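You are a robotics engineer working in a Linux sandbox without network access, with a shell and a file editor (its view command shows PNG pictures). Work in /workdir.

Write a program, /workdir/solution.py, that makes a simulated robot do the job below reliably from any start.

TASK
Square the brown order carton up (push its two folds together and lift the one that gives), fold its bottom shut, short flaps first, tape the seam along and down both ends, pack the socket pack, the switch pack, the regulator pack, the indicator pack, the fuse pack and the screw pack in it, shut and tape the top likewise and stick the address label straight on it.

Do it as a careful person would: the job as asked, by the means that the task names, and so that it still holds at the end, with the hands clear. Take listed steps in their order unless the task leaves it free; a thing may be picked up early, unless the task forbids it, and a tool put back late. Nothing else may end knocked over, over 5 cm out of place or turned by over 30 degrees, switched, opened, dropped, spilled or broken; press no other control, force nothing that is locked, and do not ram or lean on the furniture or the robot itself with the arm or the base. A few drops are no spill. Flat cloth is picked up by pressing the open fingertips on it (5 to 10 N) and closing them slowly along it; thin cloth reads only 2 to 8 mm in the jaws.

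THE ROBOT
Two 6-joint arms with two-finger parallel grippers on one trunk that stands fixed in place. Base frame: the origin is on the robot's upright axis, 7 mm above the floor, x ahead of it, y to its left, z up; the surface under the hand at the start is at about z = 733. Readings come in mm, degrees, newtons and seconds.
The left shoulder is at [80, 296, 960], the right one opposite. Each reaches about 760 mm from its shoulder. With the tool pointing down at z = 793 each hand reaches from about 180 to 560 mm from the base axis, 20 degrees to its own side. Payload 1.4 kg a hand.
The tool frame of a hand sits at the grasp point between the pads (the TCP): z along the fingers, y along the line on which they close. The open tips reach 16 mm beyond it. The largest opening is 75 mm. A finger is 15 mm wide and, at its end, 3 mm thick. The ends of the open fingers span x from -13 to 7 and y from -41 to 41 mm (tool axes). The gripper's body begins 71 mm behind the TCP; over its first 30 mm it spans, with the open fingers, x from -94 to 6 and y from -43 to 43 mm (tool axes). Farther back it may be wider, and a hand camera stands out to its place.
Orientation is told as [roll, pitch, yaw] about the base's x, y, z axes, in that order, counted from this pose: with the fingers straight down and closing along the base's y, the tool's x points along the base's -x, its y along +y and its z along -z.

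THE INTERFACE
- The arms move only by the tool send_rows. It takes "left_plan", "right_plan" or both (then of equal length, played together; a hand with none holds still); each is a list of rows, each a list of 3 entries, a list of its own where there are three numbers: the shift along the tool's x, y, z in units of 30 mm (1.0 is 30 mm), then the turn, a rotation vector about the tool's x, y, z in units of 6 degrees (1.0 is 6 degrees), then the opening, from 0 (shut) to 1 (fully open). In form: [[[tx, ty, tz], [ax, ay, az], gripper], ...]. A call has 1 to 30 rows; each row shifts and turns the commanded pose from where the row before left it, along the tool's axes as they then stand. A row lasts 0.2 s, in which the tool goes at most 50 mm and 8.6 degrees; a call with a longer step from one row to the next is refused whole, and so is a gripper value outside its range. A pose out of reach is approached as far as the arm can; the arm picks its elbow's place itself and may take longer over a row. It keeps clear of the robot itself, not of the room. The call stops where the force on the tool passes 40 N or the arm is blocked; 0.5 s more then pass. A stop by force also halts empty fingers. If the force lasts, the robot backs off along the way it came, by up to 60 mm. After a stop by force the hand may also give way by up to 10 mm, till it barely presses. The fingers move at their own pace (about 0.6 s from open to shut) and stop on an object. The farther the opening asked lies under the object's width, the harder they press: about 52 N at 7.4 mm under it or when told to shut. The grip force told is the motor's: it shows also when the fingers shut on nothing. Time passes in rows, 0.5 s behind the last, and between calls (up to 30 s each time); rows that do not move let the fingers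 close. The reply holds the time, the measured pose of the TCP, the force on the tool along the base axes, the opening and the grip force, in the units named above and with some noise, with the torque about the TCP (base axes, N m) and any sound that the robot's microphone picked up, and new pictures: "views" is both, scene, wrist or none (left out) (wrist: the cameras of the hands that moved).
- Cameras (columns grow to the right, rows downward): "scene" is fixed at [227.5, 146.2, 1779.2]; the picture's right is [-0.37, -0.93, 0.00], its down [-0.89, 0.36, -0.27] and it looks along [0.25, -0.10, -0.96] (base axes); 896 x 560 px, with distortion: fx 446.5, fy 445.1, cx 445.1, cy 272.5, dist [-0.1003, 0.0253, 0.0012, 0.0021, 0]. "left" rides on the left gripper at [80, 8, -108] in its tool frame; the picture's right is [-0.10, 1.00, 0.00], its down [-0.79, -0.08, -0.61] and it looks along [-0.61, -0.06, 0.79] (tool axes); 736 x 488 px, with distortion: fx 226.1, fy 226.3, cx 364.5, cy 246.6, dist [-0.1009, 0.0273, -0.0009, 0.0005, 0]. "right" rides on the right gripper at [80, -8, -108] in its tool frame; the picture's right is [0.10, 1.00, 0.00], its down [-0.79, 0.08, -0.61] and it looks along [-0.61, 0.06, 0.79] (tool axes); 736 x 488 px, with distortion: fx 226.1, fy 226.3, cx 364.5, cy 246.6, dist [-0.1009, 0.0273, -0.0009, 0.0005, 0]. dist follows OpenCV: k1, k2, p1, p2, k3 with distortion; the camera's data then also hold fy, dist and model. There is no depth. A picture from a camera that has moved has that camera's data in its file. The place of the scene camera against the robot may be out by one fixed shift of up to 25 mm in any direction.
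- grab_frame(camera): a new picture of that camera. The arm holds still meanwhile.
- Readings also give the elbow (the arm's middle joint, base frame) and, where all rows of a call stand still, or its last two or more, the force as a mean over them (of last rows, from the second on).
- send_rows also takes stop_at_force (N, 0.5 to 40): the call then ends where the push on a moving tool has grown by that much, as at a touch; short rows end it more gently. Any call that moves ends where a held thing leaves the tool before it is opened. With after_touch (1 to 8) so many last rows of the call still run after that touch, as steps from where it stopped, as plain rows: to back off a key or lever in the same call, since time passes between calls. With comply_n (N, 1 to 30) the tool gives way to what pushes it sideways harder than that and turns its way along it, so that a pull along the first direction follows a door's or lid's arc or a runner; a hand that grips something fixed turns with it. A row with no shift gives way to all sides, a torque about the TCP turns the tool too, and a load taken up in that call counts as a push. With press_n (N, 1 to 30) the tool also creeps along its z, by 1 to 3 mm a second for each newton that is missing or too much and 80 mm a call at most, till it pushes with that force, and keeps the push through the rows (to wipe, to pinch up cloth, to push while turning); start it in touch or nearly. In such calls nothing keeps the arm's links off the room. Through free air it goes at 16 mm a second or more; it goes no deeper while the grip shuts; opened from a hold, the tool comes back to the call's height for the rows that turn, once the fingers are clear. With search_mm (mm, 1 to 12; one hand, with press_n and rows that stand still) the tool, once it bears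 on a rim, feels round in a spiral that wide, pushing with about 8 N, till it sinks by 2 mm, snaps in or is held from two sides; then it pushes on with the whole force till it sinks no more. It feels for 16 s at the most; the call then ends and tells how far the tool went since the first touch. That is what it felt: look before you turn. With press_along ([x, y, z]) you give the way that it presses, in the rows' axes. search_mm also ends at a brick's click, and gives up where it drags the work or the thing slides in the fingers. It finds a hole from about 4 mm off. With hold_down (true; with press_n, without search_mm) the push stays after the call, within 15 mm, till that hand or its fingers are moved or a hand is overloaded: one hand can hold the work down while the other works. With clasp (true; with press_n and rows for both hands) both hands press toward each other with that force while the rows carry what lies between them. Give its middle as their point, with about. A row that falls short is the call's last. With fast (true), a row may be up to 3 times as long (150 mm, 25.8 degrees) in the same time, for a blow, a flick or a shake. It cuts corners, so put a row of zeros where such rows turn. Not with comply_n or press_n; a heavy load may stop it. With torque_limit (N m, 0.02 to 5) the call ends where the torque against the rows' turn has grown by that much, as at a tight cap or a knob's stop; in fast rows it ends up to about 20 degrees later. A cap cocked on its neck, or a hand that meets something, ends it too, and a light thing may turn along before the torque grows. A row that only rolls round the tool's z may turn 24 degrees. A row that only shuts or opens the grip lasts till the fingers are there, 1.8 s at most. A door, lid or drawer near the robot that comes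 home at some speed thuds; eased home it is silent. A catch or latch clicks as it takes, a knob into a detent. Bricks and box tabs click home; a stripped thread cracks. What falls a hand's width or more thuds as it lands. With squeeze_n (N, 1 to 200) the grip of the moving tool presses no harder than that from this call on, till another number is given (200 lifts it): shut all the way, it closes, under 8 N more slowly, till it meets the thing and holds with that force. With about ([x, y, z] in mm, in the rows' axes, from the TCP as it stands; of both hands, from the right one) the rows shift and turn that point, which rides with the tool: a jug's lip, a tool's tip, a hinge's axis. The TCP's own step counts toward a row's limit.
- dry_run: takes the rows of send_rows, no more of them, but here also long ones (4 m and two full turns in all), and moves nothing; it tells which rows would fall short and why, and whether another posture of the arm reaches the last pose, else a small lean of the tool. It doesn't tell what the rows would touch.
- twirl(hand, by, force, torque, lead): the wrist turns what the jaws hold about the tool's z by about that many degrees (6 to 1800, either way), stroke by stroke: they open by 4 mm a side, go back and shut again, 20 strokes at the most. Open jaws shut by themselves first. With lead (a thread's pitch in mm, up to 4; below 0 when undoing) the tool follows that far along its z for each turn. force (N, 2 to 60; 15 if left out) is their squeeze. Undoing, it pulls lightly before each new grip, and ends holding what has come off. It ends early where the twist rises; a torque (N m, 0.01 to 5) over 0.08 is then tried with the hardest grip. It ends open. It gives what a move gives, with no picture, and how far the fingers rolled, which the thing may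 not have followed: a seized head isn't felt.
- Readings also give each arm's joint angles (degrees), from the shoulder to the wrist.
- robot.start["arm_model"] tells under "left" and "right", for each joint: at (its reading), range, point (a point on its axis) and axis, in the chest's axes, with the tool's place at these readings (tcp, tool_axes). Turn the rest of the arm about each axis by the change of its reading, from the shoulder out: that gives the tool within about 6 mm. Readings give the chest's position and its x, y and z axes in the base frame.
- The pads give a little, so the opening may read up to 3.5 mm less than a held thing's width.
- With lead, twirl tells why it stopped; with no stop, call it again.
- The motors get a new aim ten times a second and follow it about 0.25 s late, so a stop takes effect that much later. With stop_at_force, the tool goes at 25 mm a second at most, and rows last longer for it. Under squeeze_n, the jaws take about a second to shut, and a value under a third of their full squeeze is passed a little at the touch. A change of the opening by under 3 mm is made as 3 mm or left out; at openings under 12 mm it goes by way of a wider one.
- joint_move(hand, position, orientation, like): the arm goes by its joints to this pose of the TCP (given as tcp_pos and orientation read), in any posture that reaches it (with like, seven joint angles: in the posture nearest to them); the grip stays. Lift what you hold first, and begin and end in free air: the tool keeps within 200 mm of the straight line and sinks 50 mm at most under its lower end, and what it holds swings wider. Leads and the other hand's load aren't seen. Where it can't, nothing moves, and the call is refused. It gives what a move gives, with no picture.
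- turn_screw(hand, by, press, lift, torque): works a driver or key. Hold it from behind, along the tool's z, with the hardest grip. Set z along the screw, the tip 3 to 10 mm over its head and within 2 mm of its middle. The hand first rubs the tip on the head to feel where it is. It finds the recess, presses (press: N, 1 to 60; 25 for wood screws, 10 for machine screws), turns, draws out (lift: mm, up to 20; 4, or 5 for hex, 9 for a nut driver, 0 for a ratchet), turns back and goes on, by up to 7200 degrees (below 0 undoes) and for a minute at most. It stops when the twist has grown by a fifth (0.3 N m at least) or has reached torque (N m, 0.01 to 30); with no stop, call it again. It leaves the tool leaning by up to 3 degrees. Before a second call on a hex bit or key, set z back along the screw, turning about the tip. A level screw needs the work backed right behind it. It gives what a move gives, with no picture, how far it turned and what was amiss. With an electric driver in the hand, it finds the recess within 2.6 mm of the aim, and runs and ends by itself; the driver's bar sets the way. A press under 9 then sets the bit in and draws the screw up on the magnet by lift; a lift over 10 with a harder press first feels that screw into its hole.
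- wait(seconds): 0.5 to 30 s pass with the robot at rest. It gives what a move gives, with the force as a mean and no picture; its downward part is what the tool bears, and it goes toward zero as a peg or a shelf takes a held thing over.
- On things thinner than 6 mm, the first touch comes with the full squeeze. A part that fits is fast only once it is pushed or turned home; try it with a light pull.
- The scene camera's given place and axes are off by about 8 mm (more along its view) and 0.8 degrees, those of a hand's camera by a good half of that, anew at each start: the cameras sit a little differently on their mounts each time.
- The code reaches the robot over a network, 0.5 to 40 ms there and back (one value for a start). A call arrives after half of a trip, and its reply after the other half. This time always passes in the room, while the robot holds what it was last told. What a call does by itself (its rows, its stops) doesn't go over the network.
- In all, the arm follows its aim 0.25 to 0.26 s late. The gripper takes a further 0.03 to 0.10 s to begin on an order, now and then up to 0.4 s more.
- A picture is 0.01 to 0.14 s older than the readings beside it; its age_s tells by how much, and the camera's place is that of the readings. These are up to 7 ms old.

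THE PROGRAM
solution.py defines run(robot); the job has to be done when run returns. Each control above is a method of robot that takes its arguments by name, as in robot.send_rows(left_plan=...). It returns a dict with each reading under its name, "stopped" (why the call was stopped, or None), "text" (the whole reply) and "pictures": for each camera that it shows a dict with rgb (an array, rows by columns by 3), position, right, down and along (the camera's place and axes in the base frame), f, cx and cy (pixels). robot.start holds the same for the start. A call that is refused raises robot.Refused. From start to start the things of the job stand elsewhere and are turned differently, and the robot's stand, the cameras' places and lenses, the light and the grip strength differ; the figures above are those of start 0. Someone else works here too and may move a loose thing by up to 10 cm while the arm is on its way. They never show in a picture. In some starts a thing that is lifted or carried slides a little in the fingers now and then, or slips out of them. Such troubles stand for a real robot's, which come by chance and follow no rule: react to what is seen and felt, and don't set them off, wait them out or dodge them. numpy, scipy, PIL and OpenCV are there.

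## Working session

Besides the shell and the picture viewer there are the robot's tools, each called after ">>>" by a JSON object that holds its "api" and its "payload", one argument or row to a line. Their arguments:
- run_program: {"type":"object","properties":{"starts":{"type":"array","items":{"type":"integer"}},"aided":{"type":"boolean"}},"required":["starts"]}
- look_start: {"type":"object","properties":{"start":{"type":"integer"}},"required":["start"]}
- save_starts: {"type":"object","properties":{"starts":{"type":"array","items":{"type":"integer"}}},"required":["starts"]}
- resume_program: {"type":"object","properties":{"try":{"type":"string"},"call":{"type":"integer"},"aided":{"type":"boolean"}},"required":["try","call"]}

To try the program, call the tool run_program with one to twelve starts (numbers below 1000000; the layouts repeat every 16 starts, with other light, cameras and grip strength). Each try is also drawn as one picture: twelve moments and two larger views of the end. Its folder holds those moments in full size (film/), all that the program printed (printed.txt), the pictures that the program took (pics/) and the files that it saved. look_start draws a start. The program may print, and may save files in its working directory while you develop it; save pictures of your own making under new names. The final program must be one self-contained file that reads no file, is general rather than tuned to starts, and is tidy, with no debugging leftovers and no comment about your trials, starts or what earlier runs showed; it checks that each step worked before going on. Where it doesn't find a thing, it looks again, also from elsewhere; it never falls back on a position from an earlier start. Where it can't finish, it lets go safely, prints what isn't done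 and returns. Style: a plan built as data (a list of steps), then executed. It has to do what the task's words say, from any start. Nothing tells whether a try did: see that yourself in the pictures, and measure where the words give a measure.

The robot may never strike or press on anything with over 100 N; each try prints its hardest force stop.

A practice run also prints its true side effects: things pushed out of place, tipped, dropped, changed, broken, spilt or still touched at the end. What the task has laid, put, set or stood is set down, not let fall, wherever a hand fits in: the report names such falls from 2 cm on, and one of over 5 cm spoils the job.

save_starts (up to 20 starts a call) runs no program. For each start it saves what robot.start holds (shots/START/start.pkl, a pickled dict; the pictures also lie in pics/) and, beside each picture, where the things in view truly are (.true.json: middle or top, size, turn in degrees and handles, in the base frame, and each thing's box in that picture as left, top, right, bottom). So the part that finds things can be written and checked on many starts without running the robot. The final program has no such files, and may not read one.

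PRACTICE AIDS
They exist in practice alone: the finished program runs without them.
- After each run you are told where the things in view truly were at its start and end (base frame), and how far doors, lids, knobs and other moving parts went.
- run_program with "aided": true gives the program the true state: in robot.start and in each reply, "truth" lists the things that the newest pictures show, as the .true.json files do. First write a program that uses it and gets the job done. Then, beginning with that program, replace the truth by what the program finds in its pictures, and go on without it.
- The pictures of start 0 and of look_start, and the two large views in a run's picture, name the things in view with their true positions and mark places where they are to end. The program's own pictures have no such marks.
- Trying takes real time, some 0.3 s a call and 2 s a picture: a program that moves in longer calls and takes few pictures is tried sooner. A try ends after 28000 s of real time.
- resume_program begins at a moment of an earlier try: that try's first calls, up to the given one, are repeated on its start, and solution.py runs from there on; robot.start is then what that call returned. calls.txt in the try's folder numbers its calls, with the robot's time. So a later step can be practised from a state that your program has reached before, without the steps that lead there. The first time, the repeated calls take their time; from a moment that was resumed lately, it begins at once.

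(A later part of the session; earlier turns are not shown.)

View /workdir/runs/126_start273/film.png

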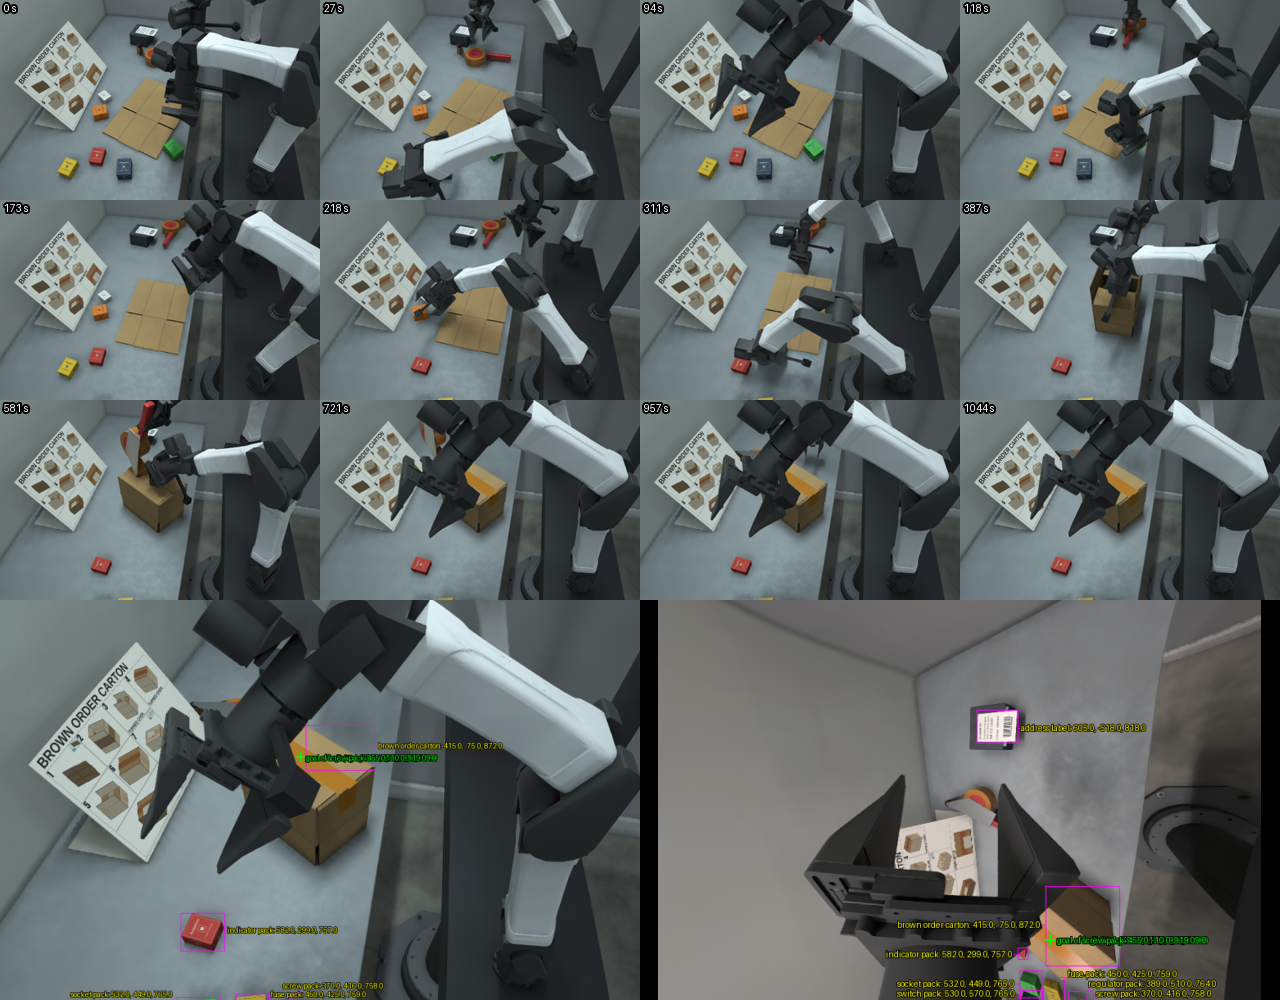

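View /workdir/runs/126_start282/film.png

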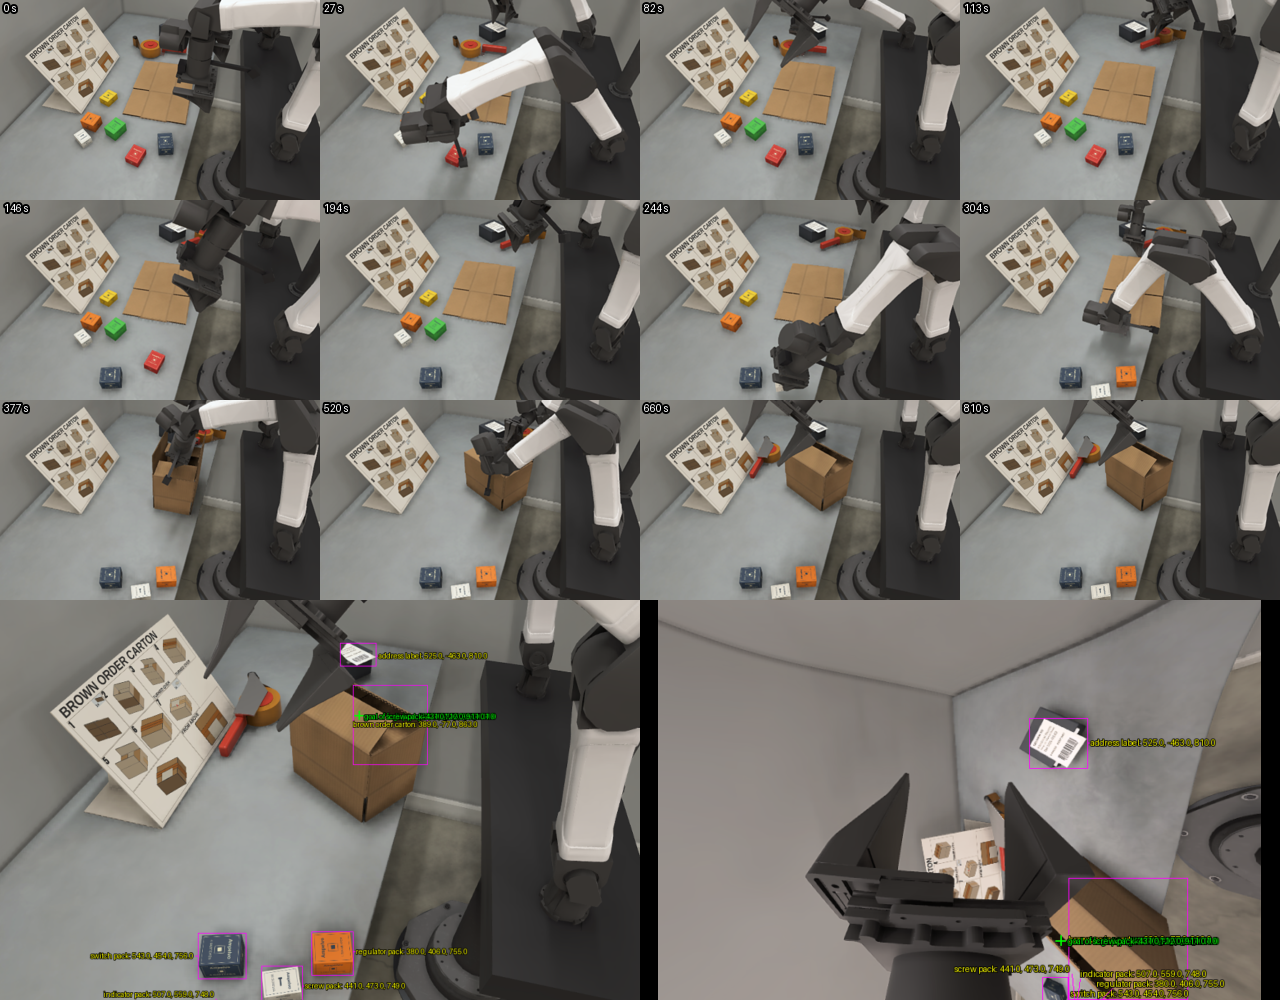

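```bash
cd /workdir && cat src/g_carton.py
```

```text
# ---------------------------------------------------------------- squaring the carton up

FLAT_MIDDLE = vec(0, -75, 0)


def is_flat(world):
    return world.stance == LYING and world.carton.x[3] < 25


def flat_path(job):
    """The places through which the flat carton slides to where it is squared up, clear of the board."""
    world = job.world
    origin, axes = world.carton.pose()
    start, end = origin + axes @ FLAT_MIDDLE, job.station + 70 * EY + FLAT_MIDDLE
    foot, facing = world.board.pose()
    path = []
    for t in np.linspace(0, 1, 9):
        yaw = wrap(world.carton.x[2]) * (1 - t)
        x = vec(*(start + t * (end - start) - rot(EZ, yaw) @ FLAT_MIDDLE)[:2], yaw, 2)
        x[:2] -= facing[:2, 0] * max(0, ((world.carton.corners(x) - foot) @ facing[:, 0]).max() + 25) * (0 < t < 1)
        path.append(x)
    return path


def work_zone(job):
    """Shapes that cover all that the carton and the hands sweep over, low on the table."""
    zone = [job.station + block(*bounds) for bounds in ((-140, 140, -205, 200), (-85, 90, 0, 305), (-25, 95, -290, 350))]
    zone.append(tape_place(job) * (1, 1, 0) + prism(disc(0, 0, 150), 0, 1))
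    return zone + [job.world.carton.corners(x) for x in (flat_path(job) if is_flat(job.world) else [None])]


def slide_flat(job):
    """Slides the flat carton to the station under two fingertips."""
    world, carton = job.world, job.world.carton
    for _ in range(5):
        job.find(carton)
        path = flat_path(job)
        if norm((path[0] - path[-1])[:2]) < 15 and abs(path[0][2]) < 6:
            return
        if any(in_the_way(job, thing) for thing in (world.gun, *world.packs)):
            park_gun(job)
            gather_packs(job, True)
            continue
        path = [x for x in path if abs(x[2] - path[0][2]) < 80]
        spots = sorted((vec(0, 35, 9), vec(0, -185, 9)), key=lambda spot: -spot[1] * cs(path[len(path) // 2][2])[0])

        def stroke(hand, skew, pitch, turn):
            spot = spots[HANDS.index(hand)] + SIDE[hand] * skew * EX
            points = [origin + axes @ spot for origin, axes in map(world.pose, path)]
            ways = [Way(point, aim(bearing(point - shoulder(hand)) - SIDE[hand] * turn, pitch), PAD, 0,
                        1.4 * unit(point - last) - 4 * EZ) for last, point in zip(points[:1] + points, points)]
            first, last = (way.but(force=NOTHING) for way in (ways[0], ways[-1]))
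            return [first.but(45 * EZ), first, *ways, last, last.but(45 * EZ)]

        strokes = job.easiest_pair(stroke, (0, 40, -40, 80, -80), [*itertools.product((62, 52, 44, 38), (15, 0))], enough=12)
        job.travel(**{hand: ways[0] for hand, ways in strokes.items()})
        job.move(12, **strokes)
        carton.x = path[-1]
    raise Trouble("the flat carton does not slide")


def square_up(job):
    """Pushes the two folds together, lifts the right one, and bends the creases past square."""
    carton = job.world.carton
    if is_flat(job.world):
        slide_flat(job)
    pose = carton.pose()
    back = vec(0, 13, 15)

    def left(u, z, push=0):
        return Way(vec(0, u, z), rot(EX, -36) @ tool(vec(.1, 0, -1), -EX), TIP, 0,
                   -push * EY - (z < 3) * (1 + .1 * push) * EZ).on(*pose)

    def right(u, z, push=0, against=115, lean=20, out=.1):
        return Way(vec(0, u, z), rot(EX, lean) @ tool(vec(out, 0, -1), -EX), back, 20,
                   push * unit(vec(0, against - u, 4 - z))).on(*pose)

    def span():
        return norm(job.left.point() - job.right.point())

    if is_flat(job.world):
        job.travel(left=left(127, 60), right=right(-274, 60))
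        job.move(15, left=left(123, 2), right=right(-271, 7))
        job.move(5, left=left(119, 2, 5), right=right(-262, 7, 5))
        job.move(8, right=right(-250, 70, 5))
        flat = span()
        for push in range(9, 28, 3):
            job.move(5, left=left(118, 2, push), right=right(-250, 70, push))
            print('   push', push, round(flat, 1), round(span(), 1), angles())  #DEV
            if span() < 335:
                raise Trouble("a finger slid off the carton's fold")
            if span() < flat - 5:
                break
        else:
            raise Trouble("the carton does not open")
        carton.x[3] = 25
    elif carton.x[3] < 65:
        c, s = cs(carton.x[3])
        job.travel(left=left(135, 60), right=right(-130 - 150 * c, 150 * s + 50, lean=25))
        job.move(10, left=left(121, 2), right=right(-120 - 150 * c, 150 * s + 2, lean=25))
    shift = 0
    if carton.x[3] < 65:
        for opening, shift, z in ((35, 5, 2), (55, 5, 2), (65, -5, 14), (80, -35, 14), (95, -65, 14)):
            c, s = cs(opening)
            if opening > carton.x[3]:
                job.move(8, left=left(115 + shift - (z - 2) * c / s, z, 2 / s),
                         right=right(shift - 110 - 150 * c, 150 * s + 2, 2 / s, shift + 110, 2.5 + opening / 2, .2))
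        job.move(right=job.right.goal.but(force=-4 * EZ), left=job.left.goal.but(force=NOTHING))
        job.move(15, left=[left(shift + 141, 18), left(shift + 176, 94), left(shift + 256, 144)])
    else:
        c, s = cs(carton.x[3])
        top = right(-103 - 150 * c, 150 * s + 7, lean=50, out=.2)
        job.travel(right=top.but(40 * EZ))
        job.move(10, right=[top, top.but(force=-4 * EZ)])
    for opening, push in ((105, 4), (115, 3), (125, 3), (137, 3), (125, 1.5), (110, 1), (95, 0)):
        c, s = cs(opening)
        job.move(8, right=right(shift - 110 - 150 * c, 150 * s + 6, lean=50, out=.2).but(force=-push * EZ))
        if opening > 135:
            job.wait(6)
    job.move(right=job.right.goal.but(50 * EZ))
    job.world.stand(LYING, carton.x[:3] + .7 * shift * pose[1][:, 1])
    job.find(carton)
    if abs(carton.x[3] - 90) > 12:
        raise Trouble("the carton does not stand square")


# ---------------------------------------------------------------- turning and shifting the carton

# For each stance: where the fingertips clasp an end wall, how far the carton reaches from the robot,
# and the height of the point that will be its middle after the turn.
CLASPS = {LYING: (vec(12, 0, 108), 128.5, WIDE), UPTURNED: (vec(0, 0, 128), WIDE, 100), TIPPED: (vec(22, 0, 108), 85, WIDE)}


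def quarter_turn(job, grip, tilt):
    """Clasps the end walls with four fingertips and gives the carton a quarter turn away from the robot.
    The fingers stay nearly level all the way: steeper ones slide on the card."""
    world, carton, stance = job.world, job.world.carton, job.world.stance
    spot, far, middle = CLASPS[stance]
    start, end = carton.x[:3].copy(), job.station + (spot[2] - middle - spot[0]) * EX

    def clasp(turn, up=0, push=0, gap=0):
        (c, s), way = cs(turn), rot(EY, 29 + turn) @ EX
        point, slant = vec(spot[0], 0, spot[2] * c + (far - spot[0]) * s + up), min(.45, -.23 / way[2])
        return {hand: Way(point + side * (LONG + gap) * EY,
                          rot(EZ, side * gap / 6) @ rot(way, -side * tilt)
                          @ tool(way * slant - side * math.sqrt(1 - slant ** 2) * EY, way),
                          TIP - 4 * EX, 56, -side * push * EY).on(*world.pose(start + (end - start) * turn / 90))
                for hand, side in SIDE.items()}

    def follow(speed, *clasps):
        job.move(speed, 4, **{hand: [ways[hand] for ways in clasps] for hand in HANDS})

    job.travel(**clasp(0, gap=28))
    follow(8, clasp(0, gap=-2), clasp(0, push=grip))
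    print('   span', round(norm(job.left.point() - job.right.point())), angles())  #DEV
    if abs(norm(job.left.point() - job.right.point()) - 2 * LONG) > 15:
        raise Trouble("the hands missed the carton's end walls")
    world.stances = (stance, tuple(carton.x[3:])), (stance + 1, ())
    follow(10, *(clasp(turn, 18, grip) for turn in range(0, 91, 15)))
    print('   turned', *[a.point() - a.goal.point for a in job.arm.values()], walls())  #DEV
    world.stand(stance + 1, job.station)
    follow(5, clasp(90, push=grip), clasp(90))
    follow(10, clasp(90, gap=20), clasp(90, 15, gap=35))


def check_turn(job):
    """Looks whether a turn that was begun has come off."""
    if job.world.stances:
        views = job.behold(job.world.carton)
        job.world.tell_stance(views)
        job.find(job.world.carton, views)
        job.world.stances = ()


def roll_over(job, stance):
    """Turns the carton on from this stance; if it swings back between the fingers, they press harder and at a tilt."""
    check_turn(job)
    for grip, tilt in ((7, .5), (9, 1.5), (10, -1)):
        if job.world.stance == stance:
            if grip > 7: print('  !roll again')  #DEV
            quarter_turn(job, grip, tilt)
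            check_turn(job)
    if job.world.stance == stance:
        raise Trouble("the carton has not turned over")


def tape_place(job):
    """Turned so that the right hand can follow the seam, and so far out that its wrist passes the mast."""
    return vec(max(job.station[0], 430 + 5 * job.right.trim[3]), .4 * job.station[1] - 15, 57)


def packing_place(job):
    return vec(job.station[0] - 15, 75, 0)


# Where the carton can be pinched, and its turn at which the hands change from the end walls to the long ones.
END_WALLS = [(EY, LONG, across * EX) for across in (-25, 0, 25)]
LONG_WALLS = [(EX, WIDE, along * EY) for along in (45, 20, 70)]
CHANGE_OVER = 37


def place_carton(job, goal, near=12, straight=5):
    """Slides and turns the standing carton, pinched between a fingertip of each hand."""
    world, carton = job.world, job.world.carton
    grip, lag = 4 + .7 * len(set(world.packs) - set(world.things)), NOTHING
    for slips in range(6):
        start, end = carton.x[:3].copy(), goal.copy()
        if norm((goal - start)[:2]) < near + 2 * slips and abs(goal[2] - start[2]) < straight + slips:
            return
        if (start[2] - CHANGE_OVER) * (goal[2] - CHANGE_OVER) < 0 and abs(start[2] - CHANGE_OVER) > 6:
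            end = vec(*max(start, goal, key=lambda x: x[2])[:2], CHANGE_OVER + 4 * np.sign(goal[2] - start[2]))
        pinches = END_WALLS + LONG_WALLS if start[2] + end[2] < 2 * CHANGE_OVER else LONG_WALLS + END_WALLS
        end += lag * (lag * (end - start) > 0)

        def pinch(hand, walls, pitch, slant, twist):
            out, half, spot = walls

            def way(t, off, push=0):
                origin, axes = world.pose(start + (end - start) * t)
                normal = SIDE[hand] * axes @ out
                point = origin + axes @ spot + (half + 3 + off) * normal + (rim(world) - 18) * EZ
                turn = np.clip(wrap(bearing(point - shoulder(hand)) - bearing(-normal)), -slant, slant)
                return Way(point, aim(bearing(-normal) + turn, pitch, twist), TIP, 0, -push * normal)

            return [way(0, 30), way(0, 0), *(way(t, 0, grip) for t in np.linspace(0, 1, 5)), way(1, 0), way(1, 30)]

        options = [*itertools.product((13,), (20, 32, 44, 56), (0, 90, -90)),
                   *itertools.product((28, 20), (25, 38, 50), (0,)), (13, 64, 0), (20, 60, 0)]
        ways = job.easiest_pair(pinch, pinches, options, carton, enough=9)
        job.travel(**{hand: ways[hand][0] for hand in HANDS})
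        job.move(8, 4, **ways)
        carton.x[:3] = end
        job.find(carton)
        lag = np.clip(end - carton.x[:3], -10, 10)
    raise Trouble("the carton does not go to its place")


def bring_carton(job, place):
    place_carton(job, place(job))


# ---------------------------------------------------------------- folding the flaps

def rim(world):
    return UPRIGHT_RIM if world.stance == UPRIGHT else UPTURNED_RIM


def spread_flaps(job):
    """Bends both long flaps a little outward, so that the short ones pass between them."""
    carton = job.world.carton

    def stroke(hand, side, turn, pitch):
        out = side * SIDE[hand] * EX
        point = (WIDE - BOARD - 3) * out + (0, SIDE[hand] * 25, rim(job.world) + FLAP - 10)
        touch = Way(point, aim(side * turn - SIDE[hand] * 90, pitch), TIP, 0)
        inside = [touch.but(70 * EZ - 24 * out), touch.but(-24 * out)]
        return [way.on(*carton.pose()) for way in (*inside, touch, touch.but(14 * out, force=3.5 * out), *inside[::-1])]

    strokes = job.easiest_pair(stroke, (1, -1), [*itertools.product((15, 0), (55, 65, 48))], carton)
    job.travel(**{hand: ways[0] for hand, ways in strokes.items()})
    job.move(6, **{hand: ways[:4] for hand, ways in strokes.items()})
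    job.wait(10)
    print('   spread', angles())  #DEV
    job.move(10, **{hand: ways[4:] for hand, ways in strokes.items()})


def fold_flaps(job, short):
    """Bends two facing flaps in together, so that their pushes cancel, and holds them until the creases have set.
    The first long flap to come down is pressed at once, which keeps the carton from sliding."""
    carton = job.world.carton
    first, out, half, height = (4, EY, LONG, rim(job.world)) if short else (6, EX, WIDE, rim(job.world) + BOARD)
    step, last, most = (12, 149, 7) if short else (6, 88, 14)

    def way(hand, fold, push=0, off=0):
        (c, s), outward = cs(fold), SIDE[hand] * out
        normal, (level, down) = outward * c + EZ * s, cs(30 + .27 * fold)
        R = (tool(.15 * EX - outward * level - EZ * down, outward) if short
             else aim({"left": -85, "right": 65}[hand] - carton.x[2], 13))
        point = outward * (half - BOARD / 2) + height * EZ + 58 * (EZ * c - outward * s) + (5 + off) * normal
        return Way(point, R, TIP, 0, -push * normal).on(*carton.pose())

    def reached(hand):
        origin, axes = carton.pose()
        tip = (job.arm[hand].point() - origin) @ axes
        return bearing((tip[2] - height, half - BOARD / 2 - SIDE[hand] * tip @ out)) + 5

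    def bend(hands, fold):
        push, down = np.full(len(hands), 3.0 if short else 5.0), np.zeros(len(hands), bool)
        job.move(10, **{hand: way(hand, fold) for hand in hands})
        fold = min(last, fold + 10)
        for _ in range(55):
            job.move(6, **{hand: way(hand, *goal) for hand, *goal in zip(hands, np.where(down, last, fold), push)})
            lag = fold - vec(*map(reached, hands))
            down |= (fold - lag > 76) & (not short)
            trace('fold', fold, *push, *lag, *[v for h in hands for t in [(job.arm[h].point() - carton.pose()[0]) @ carton.pose()[1]] for v in (math.hypot(t[2] - height, half - SIDE[h] * t @ out), t @ cross(EZ, out))])  #DEV
            if abs(lag).max() > 35:
                raise Trouble("a finger slid off its flap")
            lag += (lag.mean() - lag) * max(0, cs(fold)[0]) ** 2
            if fold >= last - 9 * short and ((lag < 7) & (fold == last) | (push == most)).all():
                break
            push = np.clip(push + .15 * lag, np.where(down, 8, 1), most)
            fold = min(last, fold + step * (lag.mean() < (7 if push.max() < 9 else 4) or fold > 125))
        if min(map(reached, hands)) < last - (40 if short else 12):
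            raise Trouble("a flap does not give")
        if not short:
            job.move(5, **{hand: way(hand, 90, 12) for hand in hands})
        print('   held', push, vec(*map(reached, hands)), angles())  #DEV

    place_carton(job, job.station if short else tape_place(job), 20, 6)
    if short and job.world.loose and carton.x[4:6].min() < 20:
        spread_flaps(job)
    start = dict(zip(HANDS, np.clip(folds(job, first), 0, last / 2) if job.world.loose else carton.x[first:]))
    job.travel(**{hand: way(hand, start[hand], off=28) for hand in HANDS})
    job.world.loose = first, first + 1
    if abs(start["left"] - start["right"]) < 25 and (short or max(start.values()) < 42):
        bend(HANDS, min(start.values()))
    else:
        for hand in sorted(HANDS, key=start.get, reverse=True):
            bend([hand], start[hand])
    job.wait(30)
    job.move(10, **{hand: [way(hand, last - 25, 1), *(way(hand, fold) for fold in range(last - 45, 35, -20)),
                           way(hand, 40, off=30)] for hand in HANDS})
    carton.x[first:first + 2] = 90 if short else 55
    if folds(job, first).min() < (62 if short else 35):
        raise Trouble("a flap sprang back")
    settle(job)


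def folds(job, first):
    """Looks how far a pair of flaps is folded."""
    job.world.loose = first, first + 1
    job.find(job.world.carton)
    return job.world.carton.x[first:first + 2].copy()


def settle(job):
    """From now on the flaps count as standing where they were last seen."""
    job.world.loose = ()
    job.world.carton.x[4:] = np.minimum(job.world.carton.x[4:], 90)


# ---------------------------------------------------------------- taping

ROLLER = vec(233, -33, 30)


def tape_shows(world, views):
    """Whether a strip of deeper colour than the card runs all along the seam."""
    origin, axes = world.carton.pose()
    spots = origin + patch(55, 85, rim(world) + 2 * BOARD) @ axes.T
    depth = hue_image(np.mean([lookup(view.rgb, view.project(spots)) / view.grey for view in views], 0))[..., 1]
    seam, card = depth[:, 47:64].mean(1), np.median(depth[:, [0, -1]])
    trace('strip %.2f' % (seam.min() - card))  #DEV
    return seam.min() > card + .12


def tape_seam(job):
    """Holds the long flaps shut with the left hand and rolls tape up one end, along the seam and down the other."""
    world, carton, gun = job.world, job.world.carton, job.world.gun
    top = rim(world) + 2 * BOARD

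    def roller(along, up, lean, push=NOTHING, across=0):
        c, s = cs(lean)
        seat, axes = gun.seat(), np.array([(0, -s, -c), (0, -c, s), (-1, 0, 0)]).T
        return Way(vec(across, along, top + up), axes @ seat.R, (ROLLER - seat.p) @ seat.R, 0, push).on(*carton.pose())

    def roll(stops, push):
        """Rolls from stop to stop, and notes at each whether tape was heard to come off the roll."""
        origin, axes = carton.pose()
        across = 0
        for along, up, lean in stops:
            off = (job.right.point() - origin) @ axes - (0, along, top + up)
            across = np.clip(across - .5 * off[0], -10, 10)
            give = abs(unit(push)) * np.clip(off, -9, 9)
            stuck = norm(off - give) > 19
            job.move(5, 2, right=roller(along + give[1], up + give[2], lean, push / (1 + stuck), across))
            trace('roll', along, up, *((job.right.point() - origin) @ axes - (0, along, top + up)))  #DEV
            if abs((job.right.point() - origin) @ axes - (0, along, top + up)).max() > 30:
                raise Trouble("the roller left the seam")
            rips.append("rip" in job.heard)
            job.heard = ""

    def astride(up, grip, push):
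        return Way(vec(0, 20, top + 2 + up), aim(-90, 37), PAD, grip, -push * EZ).on(*carton.pose())

    def aside(along, azimuth, pitch, twist):
        way = Way(vec(60, along, top + 2), aim(azimuth - carton.x[2], pitch, twist), TIP, 0).on(*carton.pose())
        return [way.but(25 * EZ), way, way.but(force=-12 * EZ)]

    place_carton(job, tape_place(job), 24, 8)
    park_gun(job)
    take_gun(job, TAPING[0])
    before = carton.x.copy()
    views = job.approach(carton, left=job.gaze("left", carton.pose()[0] + top * EZ), right=roller(-165, 0, 8))
    gauge_seat(job, gun, views, .22)
    if abs(carton.x - before).max() < 5:
        carton.x = before
    job.travel(left=astride(85, 75, 0))
    job.move(8, left=[astride(35, 75, 0), astride(22, 60, 4), astride(10, 52, 8), astride(0, 49, 14)])
    print('   shut', job.left.point() - job.left.goal.point, angles())  #DEV
    if abs(job.left.point()[2] - job.left.goal.point[2]) > 10:
        raise Trouble("the long flaps do not shut")

    job.heard, rips, wall = "", [], LONG + 13
    job.move(10, right=roller(-140, -52, 10))
    job.move(5, 2, right=roller(-wall, -52, 10, EY))
    roll([(-wall, up, 12.5 + up / 20) for up in range(-52, -9, 7)], 4.5 * EY)
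    job.move(5, 2, right=[roller(-wall, -10, 12), roller(-129, 8, 12), roller(-118, 19, 12), roller(-102, 18, 12),
                          roller(-102, 13, 12, -EZ)])
    roll([(along, 13, 17 + along / 20) for along in range(-102, -20, 6)], -5 * EZ)
    job.move(10, left=[astride(0, 49, 0), astride(25, 0, 0).but(20 * carton.pose()[1][:, 1])])
    hold = job.easiest("left", aside, [(20, -80, 35, -90), (50, -90, 35, -90), (70, -95, 35, -90)])
    job.move(12, left=hold)
    roll([(along, 13, 22 + .27 * along) for along in range(-21, 106, 6)], -5 * EZ)
    job.move(5, 2, right=[roller(107, 13, 50), roller(122, 19, 53), roller(139, 8, 56), roller(138, -17, 56),
                          roller(wall, -17, 56, -EY)])
    roll([(wall, up, 56) for up in range(-18, -55, -6)], -4.5 * EY)
    job.move(5, 2, right=[roller(wall, -54, 48, -2 * EY), roller(wall + 1, -54, 40, -2 * EY), roller(wall + 5, -54, 34),
                          roller(150, -45, 40), roller(150, 45, 40)])
    silence, cut = np.diff(np.flatnonzero([True, *rips, True])).max(), "snap" in job.heard
    print('   tape', sum(rips), silence, cut)  #DEV
    job.move(12, left=[hold[1], hold[0].but(30 * EZ)])
    carton.x[6:] = 90
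    job.go_home("left")
    put(job, gun, gun.source)
    views = job.behold(carton)
    job.find(carton, views)
    if not tape_shows(world, views):
        carton.x[6:], world.loose = 55, (6, 7)
        raise Trouble("no tape lies along the seam")
    if silence > 7 or not cut:
        raise Trouble("the tape has not stuck all the way")
    settle(job)
```

```bash
cd /workdir && sed -n 1,59p src/f_things.py; sed -n 135,270p src/f_things.py
```

```text
# ---------------------------------------------------------------- taking things and setting them down

def hover(way):
    return way.but(38 * EZ - 30 * way.R[:, 2], grip=min(75, way.grip + 36))


def squared(grasp):
    """The grasp once the jaws have shut: they turn the thing until its sides lie flat on the pads."""
    across = grasp.R[:, 1]
    return grasp.but(R=from_rotvec(np.degrees(cross(across, across.round()))) @ grasp.R)


def grasp_ease(job, hand, grasp, x, scene):
    way = grasp.on(*job.world.pose(x)).but(grip=min(75, grasp.grip + 20))
    ease = job.ease(hand, [way, hover(way)], scene)
    return ease if ease < 0 else min(ease, job.ease(hand, [way.but(8 * EZ)], scene, 0))


def usable(job, hand, thing, grasps, *places, least=5):
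    """Those grasps that suit the thing where it lies and at these places, the easy ones first."""
    scene = job.scene(thing)
    eases = [min([grasp_ease(job, hand, grasp, thing.x, scene),
                  *(grasp_ease(job, hand, squared(grasp), x, scene) for x in places)]) for grasp in grasps]
    return [grasps[i] for i in sorted(range(len(grasps)), key=lambda i: -min(eases[i], 12)) if eases[i] >= least]


def holds(arm, width):
    return -5 < arm.width - width < 4.5


def reseat(thing):
    """Tells the arm where the weight and the bulk of what it holds now are."""
    seat, (weight, middle) = thing.seat(), thing.weight
    thing.holder.load = weight, (middle - seat.p) @ seat.R
    thing.holder.cargo = np.column_stack([(thing.bulk[:, :3] - seat.p) @ seat.R, thing.bulk[:, 3]])


def part_with(thing):
    """Notes that the thing is out of the hand, about where the hand had it."""
    origin, axes = thing.pose()
    thing.holder.unload()
    thing.holder, thing.x = None, vec(*origin[:2], bearing(axes[:, 0]))


def straddle(job, hand, thing, grasp):
    """Brings the open jaws down on either side of the thing."""
    job.approach(thing, **{hand: hover(grasp.on(*thing.pose()))})
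    way = grasp.on(*thing.pose())
    job.move(14, **{hand: [hover(way).but(-20 * EZ), way.but(grip=min(75, way.grip + 20))]})
    trace('reach', *(job.arm[hand].point() - way.point))  #DEV
    return way


def take(job, hand, thing, grasp, squeeze):
    """Takes a thing up; if a finger comes down on something, the hand first rises and looks again."""
    arm, way = job.arm[hand], straddle(job, hand, thing, grasp)
    if arm.point()[2] - way.point[2] > 8:
        places += [(-min(had, room), -k, abs(azimuth), *middle[:2], azimuth + turn)
                   for k, (middle, had) in enumerate(zip(middles, free)) if had >= 8]
    return [vec(*place[3:]) for place in sorted(places)]


def removals(job, hand, thing, grasps, later, turns, room):
    """Pairs of one of the grasps and a free place to take the thing to, at which one of the later grasps suits."""
    scene = job.scene(thing)
    for least, x in itertools.product((9, 5), berths(job, hand, thing, turns, room)):
        if grasps and any(grasp_ease(job, hand, grasp, x, scene) >= least + 2 for grasp in later):
            yield from ((grasp, x) for grasp in grasps[:4] if grasp_ease(job, hand, squared(grasp), x, scene) >= least)


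def berth(job, hand, thing, *terms):
    for removal in removals(job, hand, thing, *terms):
        return removal
    raise Trouble(f"there is no free place for the {thing.name}")


def in_the_way(job, thing):
    return gaps(work_zone(job))(thing.corners()).min() < 2


# ---------------------------------------------------------------- the tape gun

# To carry the gun, the hand's camera is on the side of the handle's end; to tape, on that of the roll.
CARRYING = [Way(vec(along, 0, 24), aim(0, pitch), grip=20) for pitch, along in ((90, 30), (78, 32), (66, 35), (55, 38))]
TAPING = [Way(vec(35, 0, 24), aim(180, 105), grip=20)]


def gun_grasps(job, *places):
    """The grasps that suit the gun; if none of the usual ones suits well, also those that lean another way."""
    usual = CARRYING + TAPING
    leaning = [Way(vec(30, 0, 24), aim(180, pitch), grip=20) for pitch in (90, 78, 118)]
    leaning += [grasp.but(3 * EZ, R=rot(EX, lean) @ grasp.R) for lean in (15, -15) for grasp in usual]
    suiting = partial(usable, job, "right", job.world.gun)
    return suiting(usual, *places) or suiting(usual + leaning, *places, least=0)


def park_gun(job):
    """Leaves the gun beside the work, turned so that the hand can take it for taping."""
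    gun = job.world.gun
    if not in_the_way(job, gun) and usable(job, "right", gun, TAPING):
        return
    grasp, x = berth(job, "right", gun, gun_grasps(job), TAPING, range(72, 289, 12), 30)
    print('  park', x)  #DEV
    take_gun(job, grasp)
    put(job, gun, x)
    job.find(gun, job.views("right"))


def take_gun(job, grasp):
    gun = job.world.gun
    if grasp not in CARRYING + TAPING: print('  !leaning', grasp.R[:, 2] * 100)  #DEV
    try:
        take(job, "right", gun, grasp, 200)
    finally:
        if job.gun_home is None and gun.holder:
            job.gun_home = gun.source


def return_gun(job):
    gun = job.world.gun
    if not usable(job, "right", gun, gun_grasps(job, job.gun_home)):
        grasp, x = berth(job, "right", gun, gun_grasps(job), CARRYING[2:3], (90, -90, 78, -78), 30)
        take_gun(job, grasp)
        put(job, gun, x)
    for grasp in gun_grasps(job, job.gun_home)[:1]:
        take_gun(job, grasp)
        put(job, gun, job.gun_home)
        job.find(gun, job.views("right"))
    if norm((gun.x - job.gun_home)[:2]) > 20 or abs(wrap(gun.x[2] - job.gun_home[2])) > 10:
        raise Trouble("the tape gun is not back in its place")


# ---------------------------------------------------------------- the packs

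PACK_SQUEEZE = 14
# Where each pack is set down in the carton (across, along, over the table); and the fingers' pitch, lean and place on it.
# All stay out of the arcs through which the short flaps are over-bent. Those on the far side lie crosswise.
SLOTS = {"socket pack": (32, 29, 5, 95, 15, -9), "switch pack": (32, -21, 5, 76, 15, -2),
         "regulator pack": (-27, 10, 5, 89, -8, -8), "indicator pack": (-28, -59, 7, 58, -11, 5),
         "fuse pack": (35, 1, 49, 89, 16, -3), "screw pack": (-24, 2, 47, 88, -4, -5)}
# The hand just fits the carton's length: where along it the hand's middle has to be, and how far behind the TCP that is.
HAND_MIDDLE = 5, 100


def pack_grasps(pack, pitches, azimuths=(90, -90), skews=(0,), back=-5, depth=26):
    x, y, z = size_of(pack)
    return [Way(max(9, z - depth) * EZ - back * heading(azimuth), aim(azimuth + skew, pitch), TIP, x if azimuth % 180 else y)
            for skew in skews for pitch in pitches for azimuth in azimuths]


def stands(pack):
    return size_of(pack) != PACKS[pack.name][1]


def next_grasps(pack):
    """The grasps for packing a pack or, if it stands on a narrow face, for laying it down."""
    if stands(pack):
        return pack_grasps(pack, [36], (0, 180), back=-3, depth=size_of(pack)[2] / 2)
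    across, _, _, pitch, _, back = SLOTS[pack.name]
    return pack_grasps(pack, [pitch], (0, 180) if across > 0 else (90, -90), back=back, depth=12)


def lay_down(job, pack, grasp):
    """Turns a standing pack about the line on which the jaws close, so far that the table lays it flat."""
    standing, pack.build = pack.build, pack_builds(pack.name)[0]
    _, length, height = size_of(pack)
    turned = pack_grasps(pack, (126, 112, 98), [0 if grasp.grip == length else 90], back=0, depth=height / 2 + 3)
    try:
        turned, x = berth(job, "left", pack, turned, pack_grasps(pack, [85], (0, 90, 180, -90)), (-90, 90, 0, 180), 28)
    finally:
        pack.build = standing
    take(job, "left", pack, grasp, PACK_SQUEEZE)
    pack.build, pack.grasp = pack_builds(pack.name)[0], turned
    reseat(pack)
    put(job, pack, x)


def from_shoulder(pack):
    return (pack.pose()[0] - shoulder("left")) * (1, 1, 0)


def free_pulls(job, pack):
    """The shifts by which a pack can slide without meeting anything; first those that bring it nearest."""
    gap, corners, line = gaps([*job.world.solids(pack), *job.world.brinks()]), pack.corners(), from_shoulder(pack)
    pulls = [far * heading(bearing(-line) + turn) for far in (30, 50, 70, 90, 110) for turn in range(-90, 91, 15)]
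    pulls = [pull for pull in pulls if gap(corners + pull).min() >= 12
             and gap(corners + np.linspace(pull / 4, pull, 6)[:, None]).min() >= 4]
    return sorted(pulls, key=lambda pull: max(400, norm(line + pull)) - min(30, gap(corners + pull).min()))


def tug(job, pack, push, pitches):
    """Pulls a pack nearer with a finger's pad on its top; tells whether it came along."""
    (*sides, height), (middle, axes), line = size_of(pack), pack.pose(), from_shoulder(pack)
```

```bash
cd /workdir && cat src/d_world.py
```

```text
# ---------------------------------------------------------------- the things of the job

PACKS = {"socket pack": ("green", (50, 62, 44)), "switch pack": ("navy", (50, 62, 44)),
         "regulator pack": ("orange", (50, 60, 42)), "indicator pack": ("red", (48, 60, 28)),
         "fuse pack": ("yellow", (48, 60, 32)), "screw pack": ("white", (40, 55, 30))}
# The carton, outside: half its length and width, its board, and a flap's length.
LONG, WIDE, BOARD, FLAP = 113.5, 78.5, 3.5, 75.0
# How high the short flaps' creases lie over the table.
UPTURNED_RIM, UPRIGHT_RIM = 178.0, 106.0
# The length of the table; a wall stands at its right end.
TABLE = 1400


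def pack_shape(colour, size):
    x, y, z = size
    return [(colour, block(-x / 2, x / 2, -y / 2, y / 2, z - .1 if colour == "white" else 0, z))]


def pack_builds(name):
    """A pack's shapes: lying on its broad face, and standing on either narrow one."""
    colour, (x, y, z) = PACKS[name]
    return [partial(pack_shape, colour, size) for size in ((x, y, z), (z, y, x), (z, x, y))]


def size_of(pack):
    return pack.build.args[1]


def lying_carton(opening):
    """The carton on its front wall, top flaps towards x; its end walls stand at the opening angle."""
    c, s = cs(opening)
    inner = [vec(110, BOARD), vec(-110, BOARD), vec(-110 - 150 * c, BOARD + 150 * s), vec(110 - 150 * c, BOARD + 150 * s)]
    walls = []
    for a, b, half in zip(inner, inner[1:] + inner[:1], (128.5, 125, 128.5, 125)):
        out = BOARD * unit(vec(a[1] - b[1], b[0] - a[0]))
        walls.append(("brown", prism([a, b, b + out, a + out], -half, half)[..., [2, 0, 1]]))
    return walls


def standing_carton(rim, opening, *folds):
    """The carton with four flaps up, folded by these angles: the left, right, far and near one."""
    parts = [block(-WIDE, WIDE, -LONG, LONG, 0, BOARD)] if rim == UPRIGHT_RIM else []
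    for side, fold in zip((90, -90, 0, 180), folds):
        out, half, height = (LONG, WIDE, rim) if side % 180 else (WIDE, LONG, rim + BOARD)
        flap = block(-BOARD / 2, BOARD / 2, BOARD - half, half - BOARD, 0, FLAP) @ rot(EY, -fold).T
        parts += [solid @ rot(EZ, side).T for solid in (block(out - BOARD, out, -half, half, 0, height),
                                                        flap + (out - BOARD / 2, 0, height))]
    return [("brown", solid - solid[..., :1] * cs(opening)[0] * EY) for solid in parts]


def tipped_carton(opening):
    """The carton on its back wall, its shut bottom towards x."""
    solid = block(-100, 85, -LONG, LONG, 0, 2 * WIDE)
    return [("brown", solid + (solid[..., 2:] - WIDE) * cs(opening)[0] * EY)]


# The carton's shape, and what shapes it at first, after each quarter turn away from the robot.
STANCES = [(lying_carton, (90,)), (partial(standing_carton, UPTURNED_RIM), (90, 0, 0, 0, 0)),
           (tipped_carton, (90,)), (partial(standing_carton, UPRIGHT_RIM), (90, 0, 0, 0, 0))]
LYING, UPTURNED, TIPPED, UPRIGHT = range(4)
GUN_BULK = [(-45, 0, 30, 16), (-10, 0, 30, 16), (103, 0, 30, 28), (153, 0, 30, 28), (103, 50, 30, 28),
            (153, 50, 30, 28), (195, -15, 27, 25), (233, -33, 15, 14), (233, -33, 45, 14)]


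def gun_shape():
    """The tape gun on its side, from the middle of its handle: head, roll, hub and handle."""
    return [(None, prism([(50, -30), (247, -45), (247, -19), (150, 50)], 0, 54)),
            ("amber", prism(disc(128.5, 25, 53), 5.5, 54.5)), ("scarlet", prism(disc(128.5, 25, 33), 54, 55)),
            ("scarlet", block(-59.5, 67, -10, 10, 15, 44.5))]


def feeder_shape():
    """The feeder, from the middle of its label, whose free end lies towards -x."""
    return [(None, block(-33, 85, -60, 60, 0, 75)), ("white", block(-57, 57, -38, 38, 75.4, 75.5))]


def board_shape():
    """The board with the instructions, from the middle of its foot."""
    return [("white", block(0, 2, -211, 211, 6, 307) @ rot(EY, 30).T)]


class World:
    """Where the things are, as far as the hands' cameras have shown."""

    def __init__(self, arms):
        self.arms, self.level, self.grey, self.limits = arms, 741.0, {}, colours()
        self.carton, self.stance = Thing("carton", self, lying_carton, (0, 0, 0, 2)), LYING
        self.gun = Thing("tape gun", self, gun_shape, weight=(4.5, vec(115, 15, 26)), bulk=GUN_BULK)
        self.feeder = Thing("label feeder", self, feeder_shape)
        self.board = Thing("board", self, board_shape)
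        self.packs = [Thing(name, self, pack_builds(name)[0], weight=(.8, z / 2 * EZ),
                            bulk=[(i * (x / 2 - 11), j * (y / 2 - 11), 14, 14) for i in (-1, 1) for j in (-1, 1)])
                      for name, (_, (x, y, z)) in PACKS.items()]
        self.things = [self.carton, self.gun, self.feeder, *self.packs]
        self.corner, self.loose, self.stances = NOTHING, (), ()

    def pose(self, x):
        return vec(x[0], x[1], self.level), rot(EZ, x[2])

    def tabletop(self, *bounds):
        """A block in the axes of the table, counted from its near left corner."""
        origin, axes = self.pose(self.corner)
        return origin + block(*bounds) @ axes.T

    def brinks(self):
        return [self.tabletop(-500, 0, -1800, 200), self.tabletop(-500, 900, -20, 400)]

    def solids(self, *without):
        standing = [thing for thing in (*self.things, self.board) if thing not in without and thing.holder is None]
        return [self.tabletop(-600, 900, -TABLE - 300, -TABLE, 0, 900),
                *(solid for thing in standing for _, solid in thing.parts())]

    def learn_colours(self, views):
        spots = GRID[65:165:2, 80:330:2] + self.level * EZ
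        for hand, arm in self.arms.items():
            own = [view for view in views if view.arm is arm]
            tint = np.median([view.tint() for view in own], 0)
            shades = np.vstack([lookup(view.rgb, pixels)[lookup(view.free, pixels) > .9]
                                for view in own for pixels in [view.project(spots)]]) / tint
            self.grey[hand] = tint * np.median(shades.max(1)[shades.min(1) > .75 * shades.max(1)])
        self.balance(views)
        green, brown = (np.median(hue_image(np.vstack([view.rgb[view.mask[colour] > 0][::9] / view.grey
                                                       for view in views])[None])[0], 0) for colour in ("green", "brown"))
        self.limits = colours(float(np.clip(green[0] - 119, -9, 9)), float(brown[1]))
        self.balance(views)

    def balance(self, views):
        for view in views:
            view.balance(self.grey[view.arm.hand], self.limits)
        return views

    def adjust(self, residuals, x, spread, noise, rounds):
        """Fits both arms' trims together with some further unknowns."""
        left, right = self.arms.values()

        def whole(y):
            left.trim, right.trim = y[:21].copy(), y[21:42].copy()
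            return residuals(y[42:])

        y, _ = solve(whole, np.concatenate([left.trim, right.trim, x]), np.concatenate([TRIM_SPREAD, TRIM_SPREAD, spread]),
                     noise, rounds, np.concatenate([TRIM, TRIM, x]))
        return y[42:]

    def trim_roughly(self, views):
        marks = [landmark(views, colour) for colour in ("green", "yellow", "red", "orange")]

        def residuals(x):
            poses = {view: view.pose() for view in views}
            return 226 * np.concatenate([unit((point - poses[view][0]) @ poses[view][1]) - ray
                                         for point, (_, sights) in zip(x.reshape(-1, 3), marks) for view, ray in sights])

        x = np.concatenate([point for point, _ in marks])
        for noise in (15, 4):
            x = self.adjust(residuals, x, np.tile((60, 60, 8), len(marks)), noise, 3)

    def trim_finely(self, views, things, radii):
        for radius in radii:
            matches = [(view, k, match) for view in views for k, thing in enumerate(things)
                       for match, _ in [edges(view, thing, self.things, radius)] if len(match[0])]

            def residuals(x):
                self.level, halos = x[-1], x[3::4]
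                for thing, values in zip(things, x[:-1].reshape(-1, 4)):
                    thing.x[:3] = values[:3]
                poses, corners = {view: view.pose() for view in views}, [thing.corners() for thing in things]
                return np.concatenate([misses(poses[view], corners[k], match) - halos[k]
                                       for view, k, match in matches])

            x = vec(*np.ravel([(*thing.x[:3], 0) for thing in things]), self.level)
            self.adjust(residuals, x, vec(*(20, 20, 10, .2) * len(things), 20), max(.8, radius / 5), 2)

    def spot(self, thing, views, known, exact=True):
        """Searches the whole table for a thing, away from those known; gives how well it fits."""
        allowed = np.ones(GRID.shape[:2], np.uint8)
        for other in known:
            for _, solid in other.parts() if other is not thing else ():
                paint(allowed, solid, 0)
        paint(allowed, np.vstack([self.board.corners(), self.board.corners() + 400 * EX]), 0)
        layers = {colour: self.level + solid[..., 2].max() for colour, solid in thing.build(*thing.x[3:]) if colour}
        yaws = range(-180, 180, 6) if thing is self.gun else range(-90, 90, 6)
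        places, fits = search(thing, views, layers, yaws, cv2.erode(allowed, np.ones((7, 7)))), []
        thing.x[:3] = places[0]
        if not exact:
            return None
        for place in places:
            for turn in (0, 90) if thing in self.packs else (0,):
                thing.x[:3] = place + turn * EZ
                fits.append((refine(thing, views, known), list(thing.x)))
        fit, thing.x[:] = max(fits)
        return fit

    def seek(self, thing, views):
        """The same, on each of the faces that the thing may lie on."""
        fits, builds = [], pack_builds(thing.name) if thing in self.packs and len(views) > 2 else [thing.build]
        for k, build in enumerate(builds):
            thing.build = build
            fits.append((self.spot(thing, views, self.things) - .04 * bool(k), k, list(thing.x)))
        fit, k, thing.x[:] = max(fits)
        thing.build = builds[k]
        return fit

    def find_board(self, views):
        """Fits the board, beginning where its brown drawings show."""
        def fit(x, y):
            self.board.x = vec(x - 55, y, 0)
            return refine(self.board, views, [], (24, 24, 20, 16, 12, 6, 3), vec(90, 90, 10)), self.board.x

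        chart = cv2.blur(overhead(views, "brown", self.level + 90), (95, 45)) * (GRID[..., 0] > 620)
        places = [GRID.reshape(-1, 3)[chart.argmax(), :2], *itertools.product((770, 670, 870), range(-300, 401, 100))]
        self.board.x = first_good(itertools.starmap(fit, places), .6)[1]

    def find_corner(self, views):
        """The table's near edge and its ends: the lines along which the picture changes most."""
        chart = np.log(overhead(views, "white", self.level) + .2)
        middles = np.array([thing.corners().mean(0) for thing in self.things])

        def contrast(point, inward, span):
            if ((middles - point) @ inward).min() < 15:
                return -np.inf
            line = point + np.arange(*span, 12)[:, None] * cross(EZ, inward)
            inner, outer = lookup(chart, np.array([np.maximum(line, (140, -999, 0)) + side * inward - GRID[0, 0]
                                                   for side in (4, -4)])[..., 1::-1] / CELL) * 255
            return np.clip(inner - outer, -.1, .15).sum()

        _, near, yaw = max((contrast(near * EX, heading(yaw), (-450, 650)), near, yaw)
                           for near in range(150, 460, 3) for yaw in np.arange(-22, 22, .5))
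        along = heading(yaw + 90)
        ends = [near * EX + ((middles - near * EX) @ along).min() * along - spare * along for spare in range(190, 320, 3)]
        right = max(ends, key=lambda end: contrast(end, along, (-650, -20))
                    + sum(abs(contrast(end + TABLE * along, -along, (x, x + 200))) for x in (20, 220, 420)))
        self.corner = right + TABLE * along + yaw * EZ

    def turn_carton_right(self, views):
        """Of the flat carton's two like turns, takes the one that has its flaps' slits in the right place."""
        origin, axes = self.carton.pose()
        other = vec(*(origin - 150 * axes[:, 1])[:2], wrap(self.carton.x[2] + 180), 2)

        def slits(x):
            origin, axes = self.carton.pose(x)
            points = origin + np.array([[(t, u, 11) for u in range(-56, -23)] for t in (-110, -90, -70, 70, 90, 110)]) @ axes.T
            lines = [line for view in views for pixels in [view.project(points)]
                     for line in lookup(view.rgb, pixels)[..., 0][lookup(view.free, pixels).min(1) > .5]]
            return np.mean([line.min() / (np.median(line) + 1e-6) for line in lines])

        self.carton.x = min(self.carton.x, other, key=slits)

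    def survey(self, views):
        self.learn_colours(views)
        self.trim_roughly(views)
        self.find_board(views)
        for i, thing in enumerate(self.things):
            self.spot(thing, views, self.things[:i], False)
        self.turn_carton_right(views)
        self.trim_finely(views, self.things, (14, 8, 5))
        self.turn_carton_right(views)
        self.find_board(views)
        fits = {thing: self.seek(thing, views) for thing in self.things[1:]}
        self.trim_finely(views, [self.carton, *(thing for thing in fits if fits[thing] > .25)], (4, 3))
        self.find_corner(views)

    def find_carton(self, views, anywhere):
        """Fits the carton's place, turn and squareness, and the folds of its loose flaps."""
        carton = self.carton
        stiff = self.stance == UPRIGHT or self.stance == UPTURNED and carton.x[4] > 60
        steps = vec(25, 25, 12, 20 if self.stance == LYING else .9 if stiff else 4,
                    *(30 if i in self.loose else .01 for i in range(4, 8)))[:len(carton.x)]
        if anywhere:
            cover(carton, views, "brown", steps)
        fit = refine(carton, views, self.things, spread=vec(15, 15, 10, *steps[3:] / 5))
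        if stiff:
            carton.x[3] = np.clip(carton.x[3], 87, 93)
        return fit

    def stand(self, stance, x):
        """Puts the carton in a stance; what x does not tell of its shape is as usual for that stance."""
        self.stance, (self.carton.build, shape) = stance, STANCES[stance]
        self.carton.x = vec(*x, *shape[len(x) - 3:])

    def tell_stance(self, views):
        """After a turn that may have failed, keeps the stance that fits best; the tipped carton shows less outline."""
        place, fits = self.carton.x[:3], []
        for stance, shape in self.stances:
            self.stand(stance, (*place, *shape))
            fits.append((self.find_carton(views, True) + .1 * (stance == TIPPED), stance, shape))
        _, stance, shape = max(fits)
        self.stand(stance, (*place, *shape))

    def find(self, thing, views, anywhere=True):
        """Looks for a thing where it was and then everywhere; tells whether it was found."""
        before = thing.x.copy(), thing.build
        if thing is self.carton:
            fit = self.find_carton(views, anywhere)
        else:
            fit = refine(thing, views, self.things, (12, 6, 3))
            if anywhere and (fit < .6 or thing in self.packs and len(views) > 2):
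                near = thing.x.copy(), thing.build
                anew = self.seek(thing, views) - .1 * (norm((thing.x - near[0])[:2]) > 30)
                if anew < fit:
                    thing.x, thing.build = near
                fit = max(fit, anew)
        note(self, thing, before[0], fit)  #DEV
        found = fit >= .3 and (anywhere or abs(thing.x - before[0])[:3].max() < 12)
        if not found:
            thing.x, thing.build = before
        return found
```

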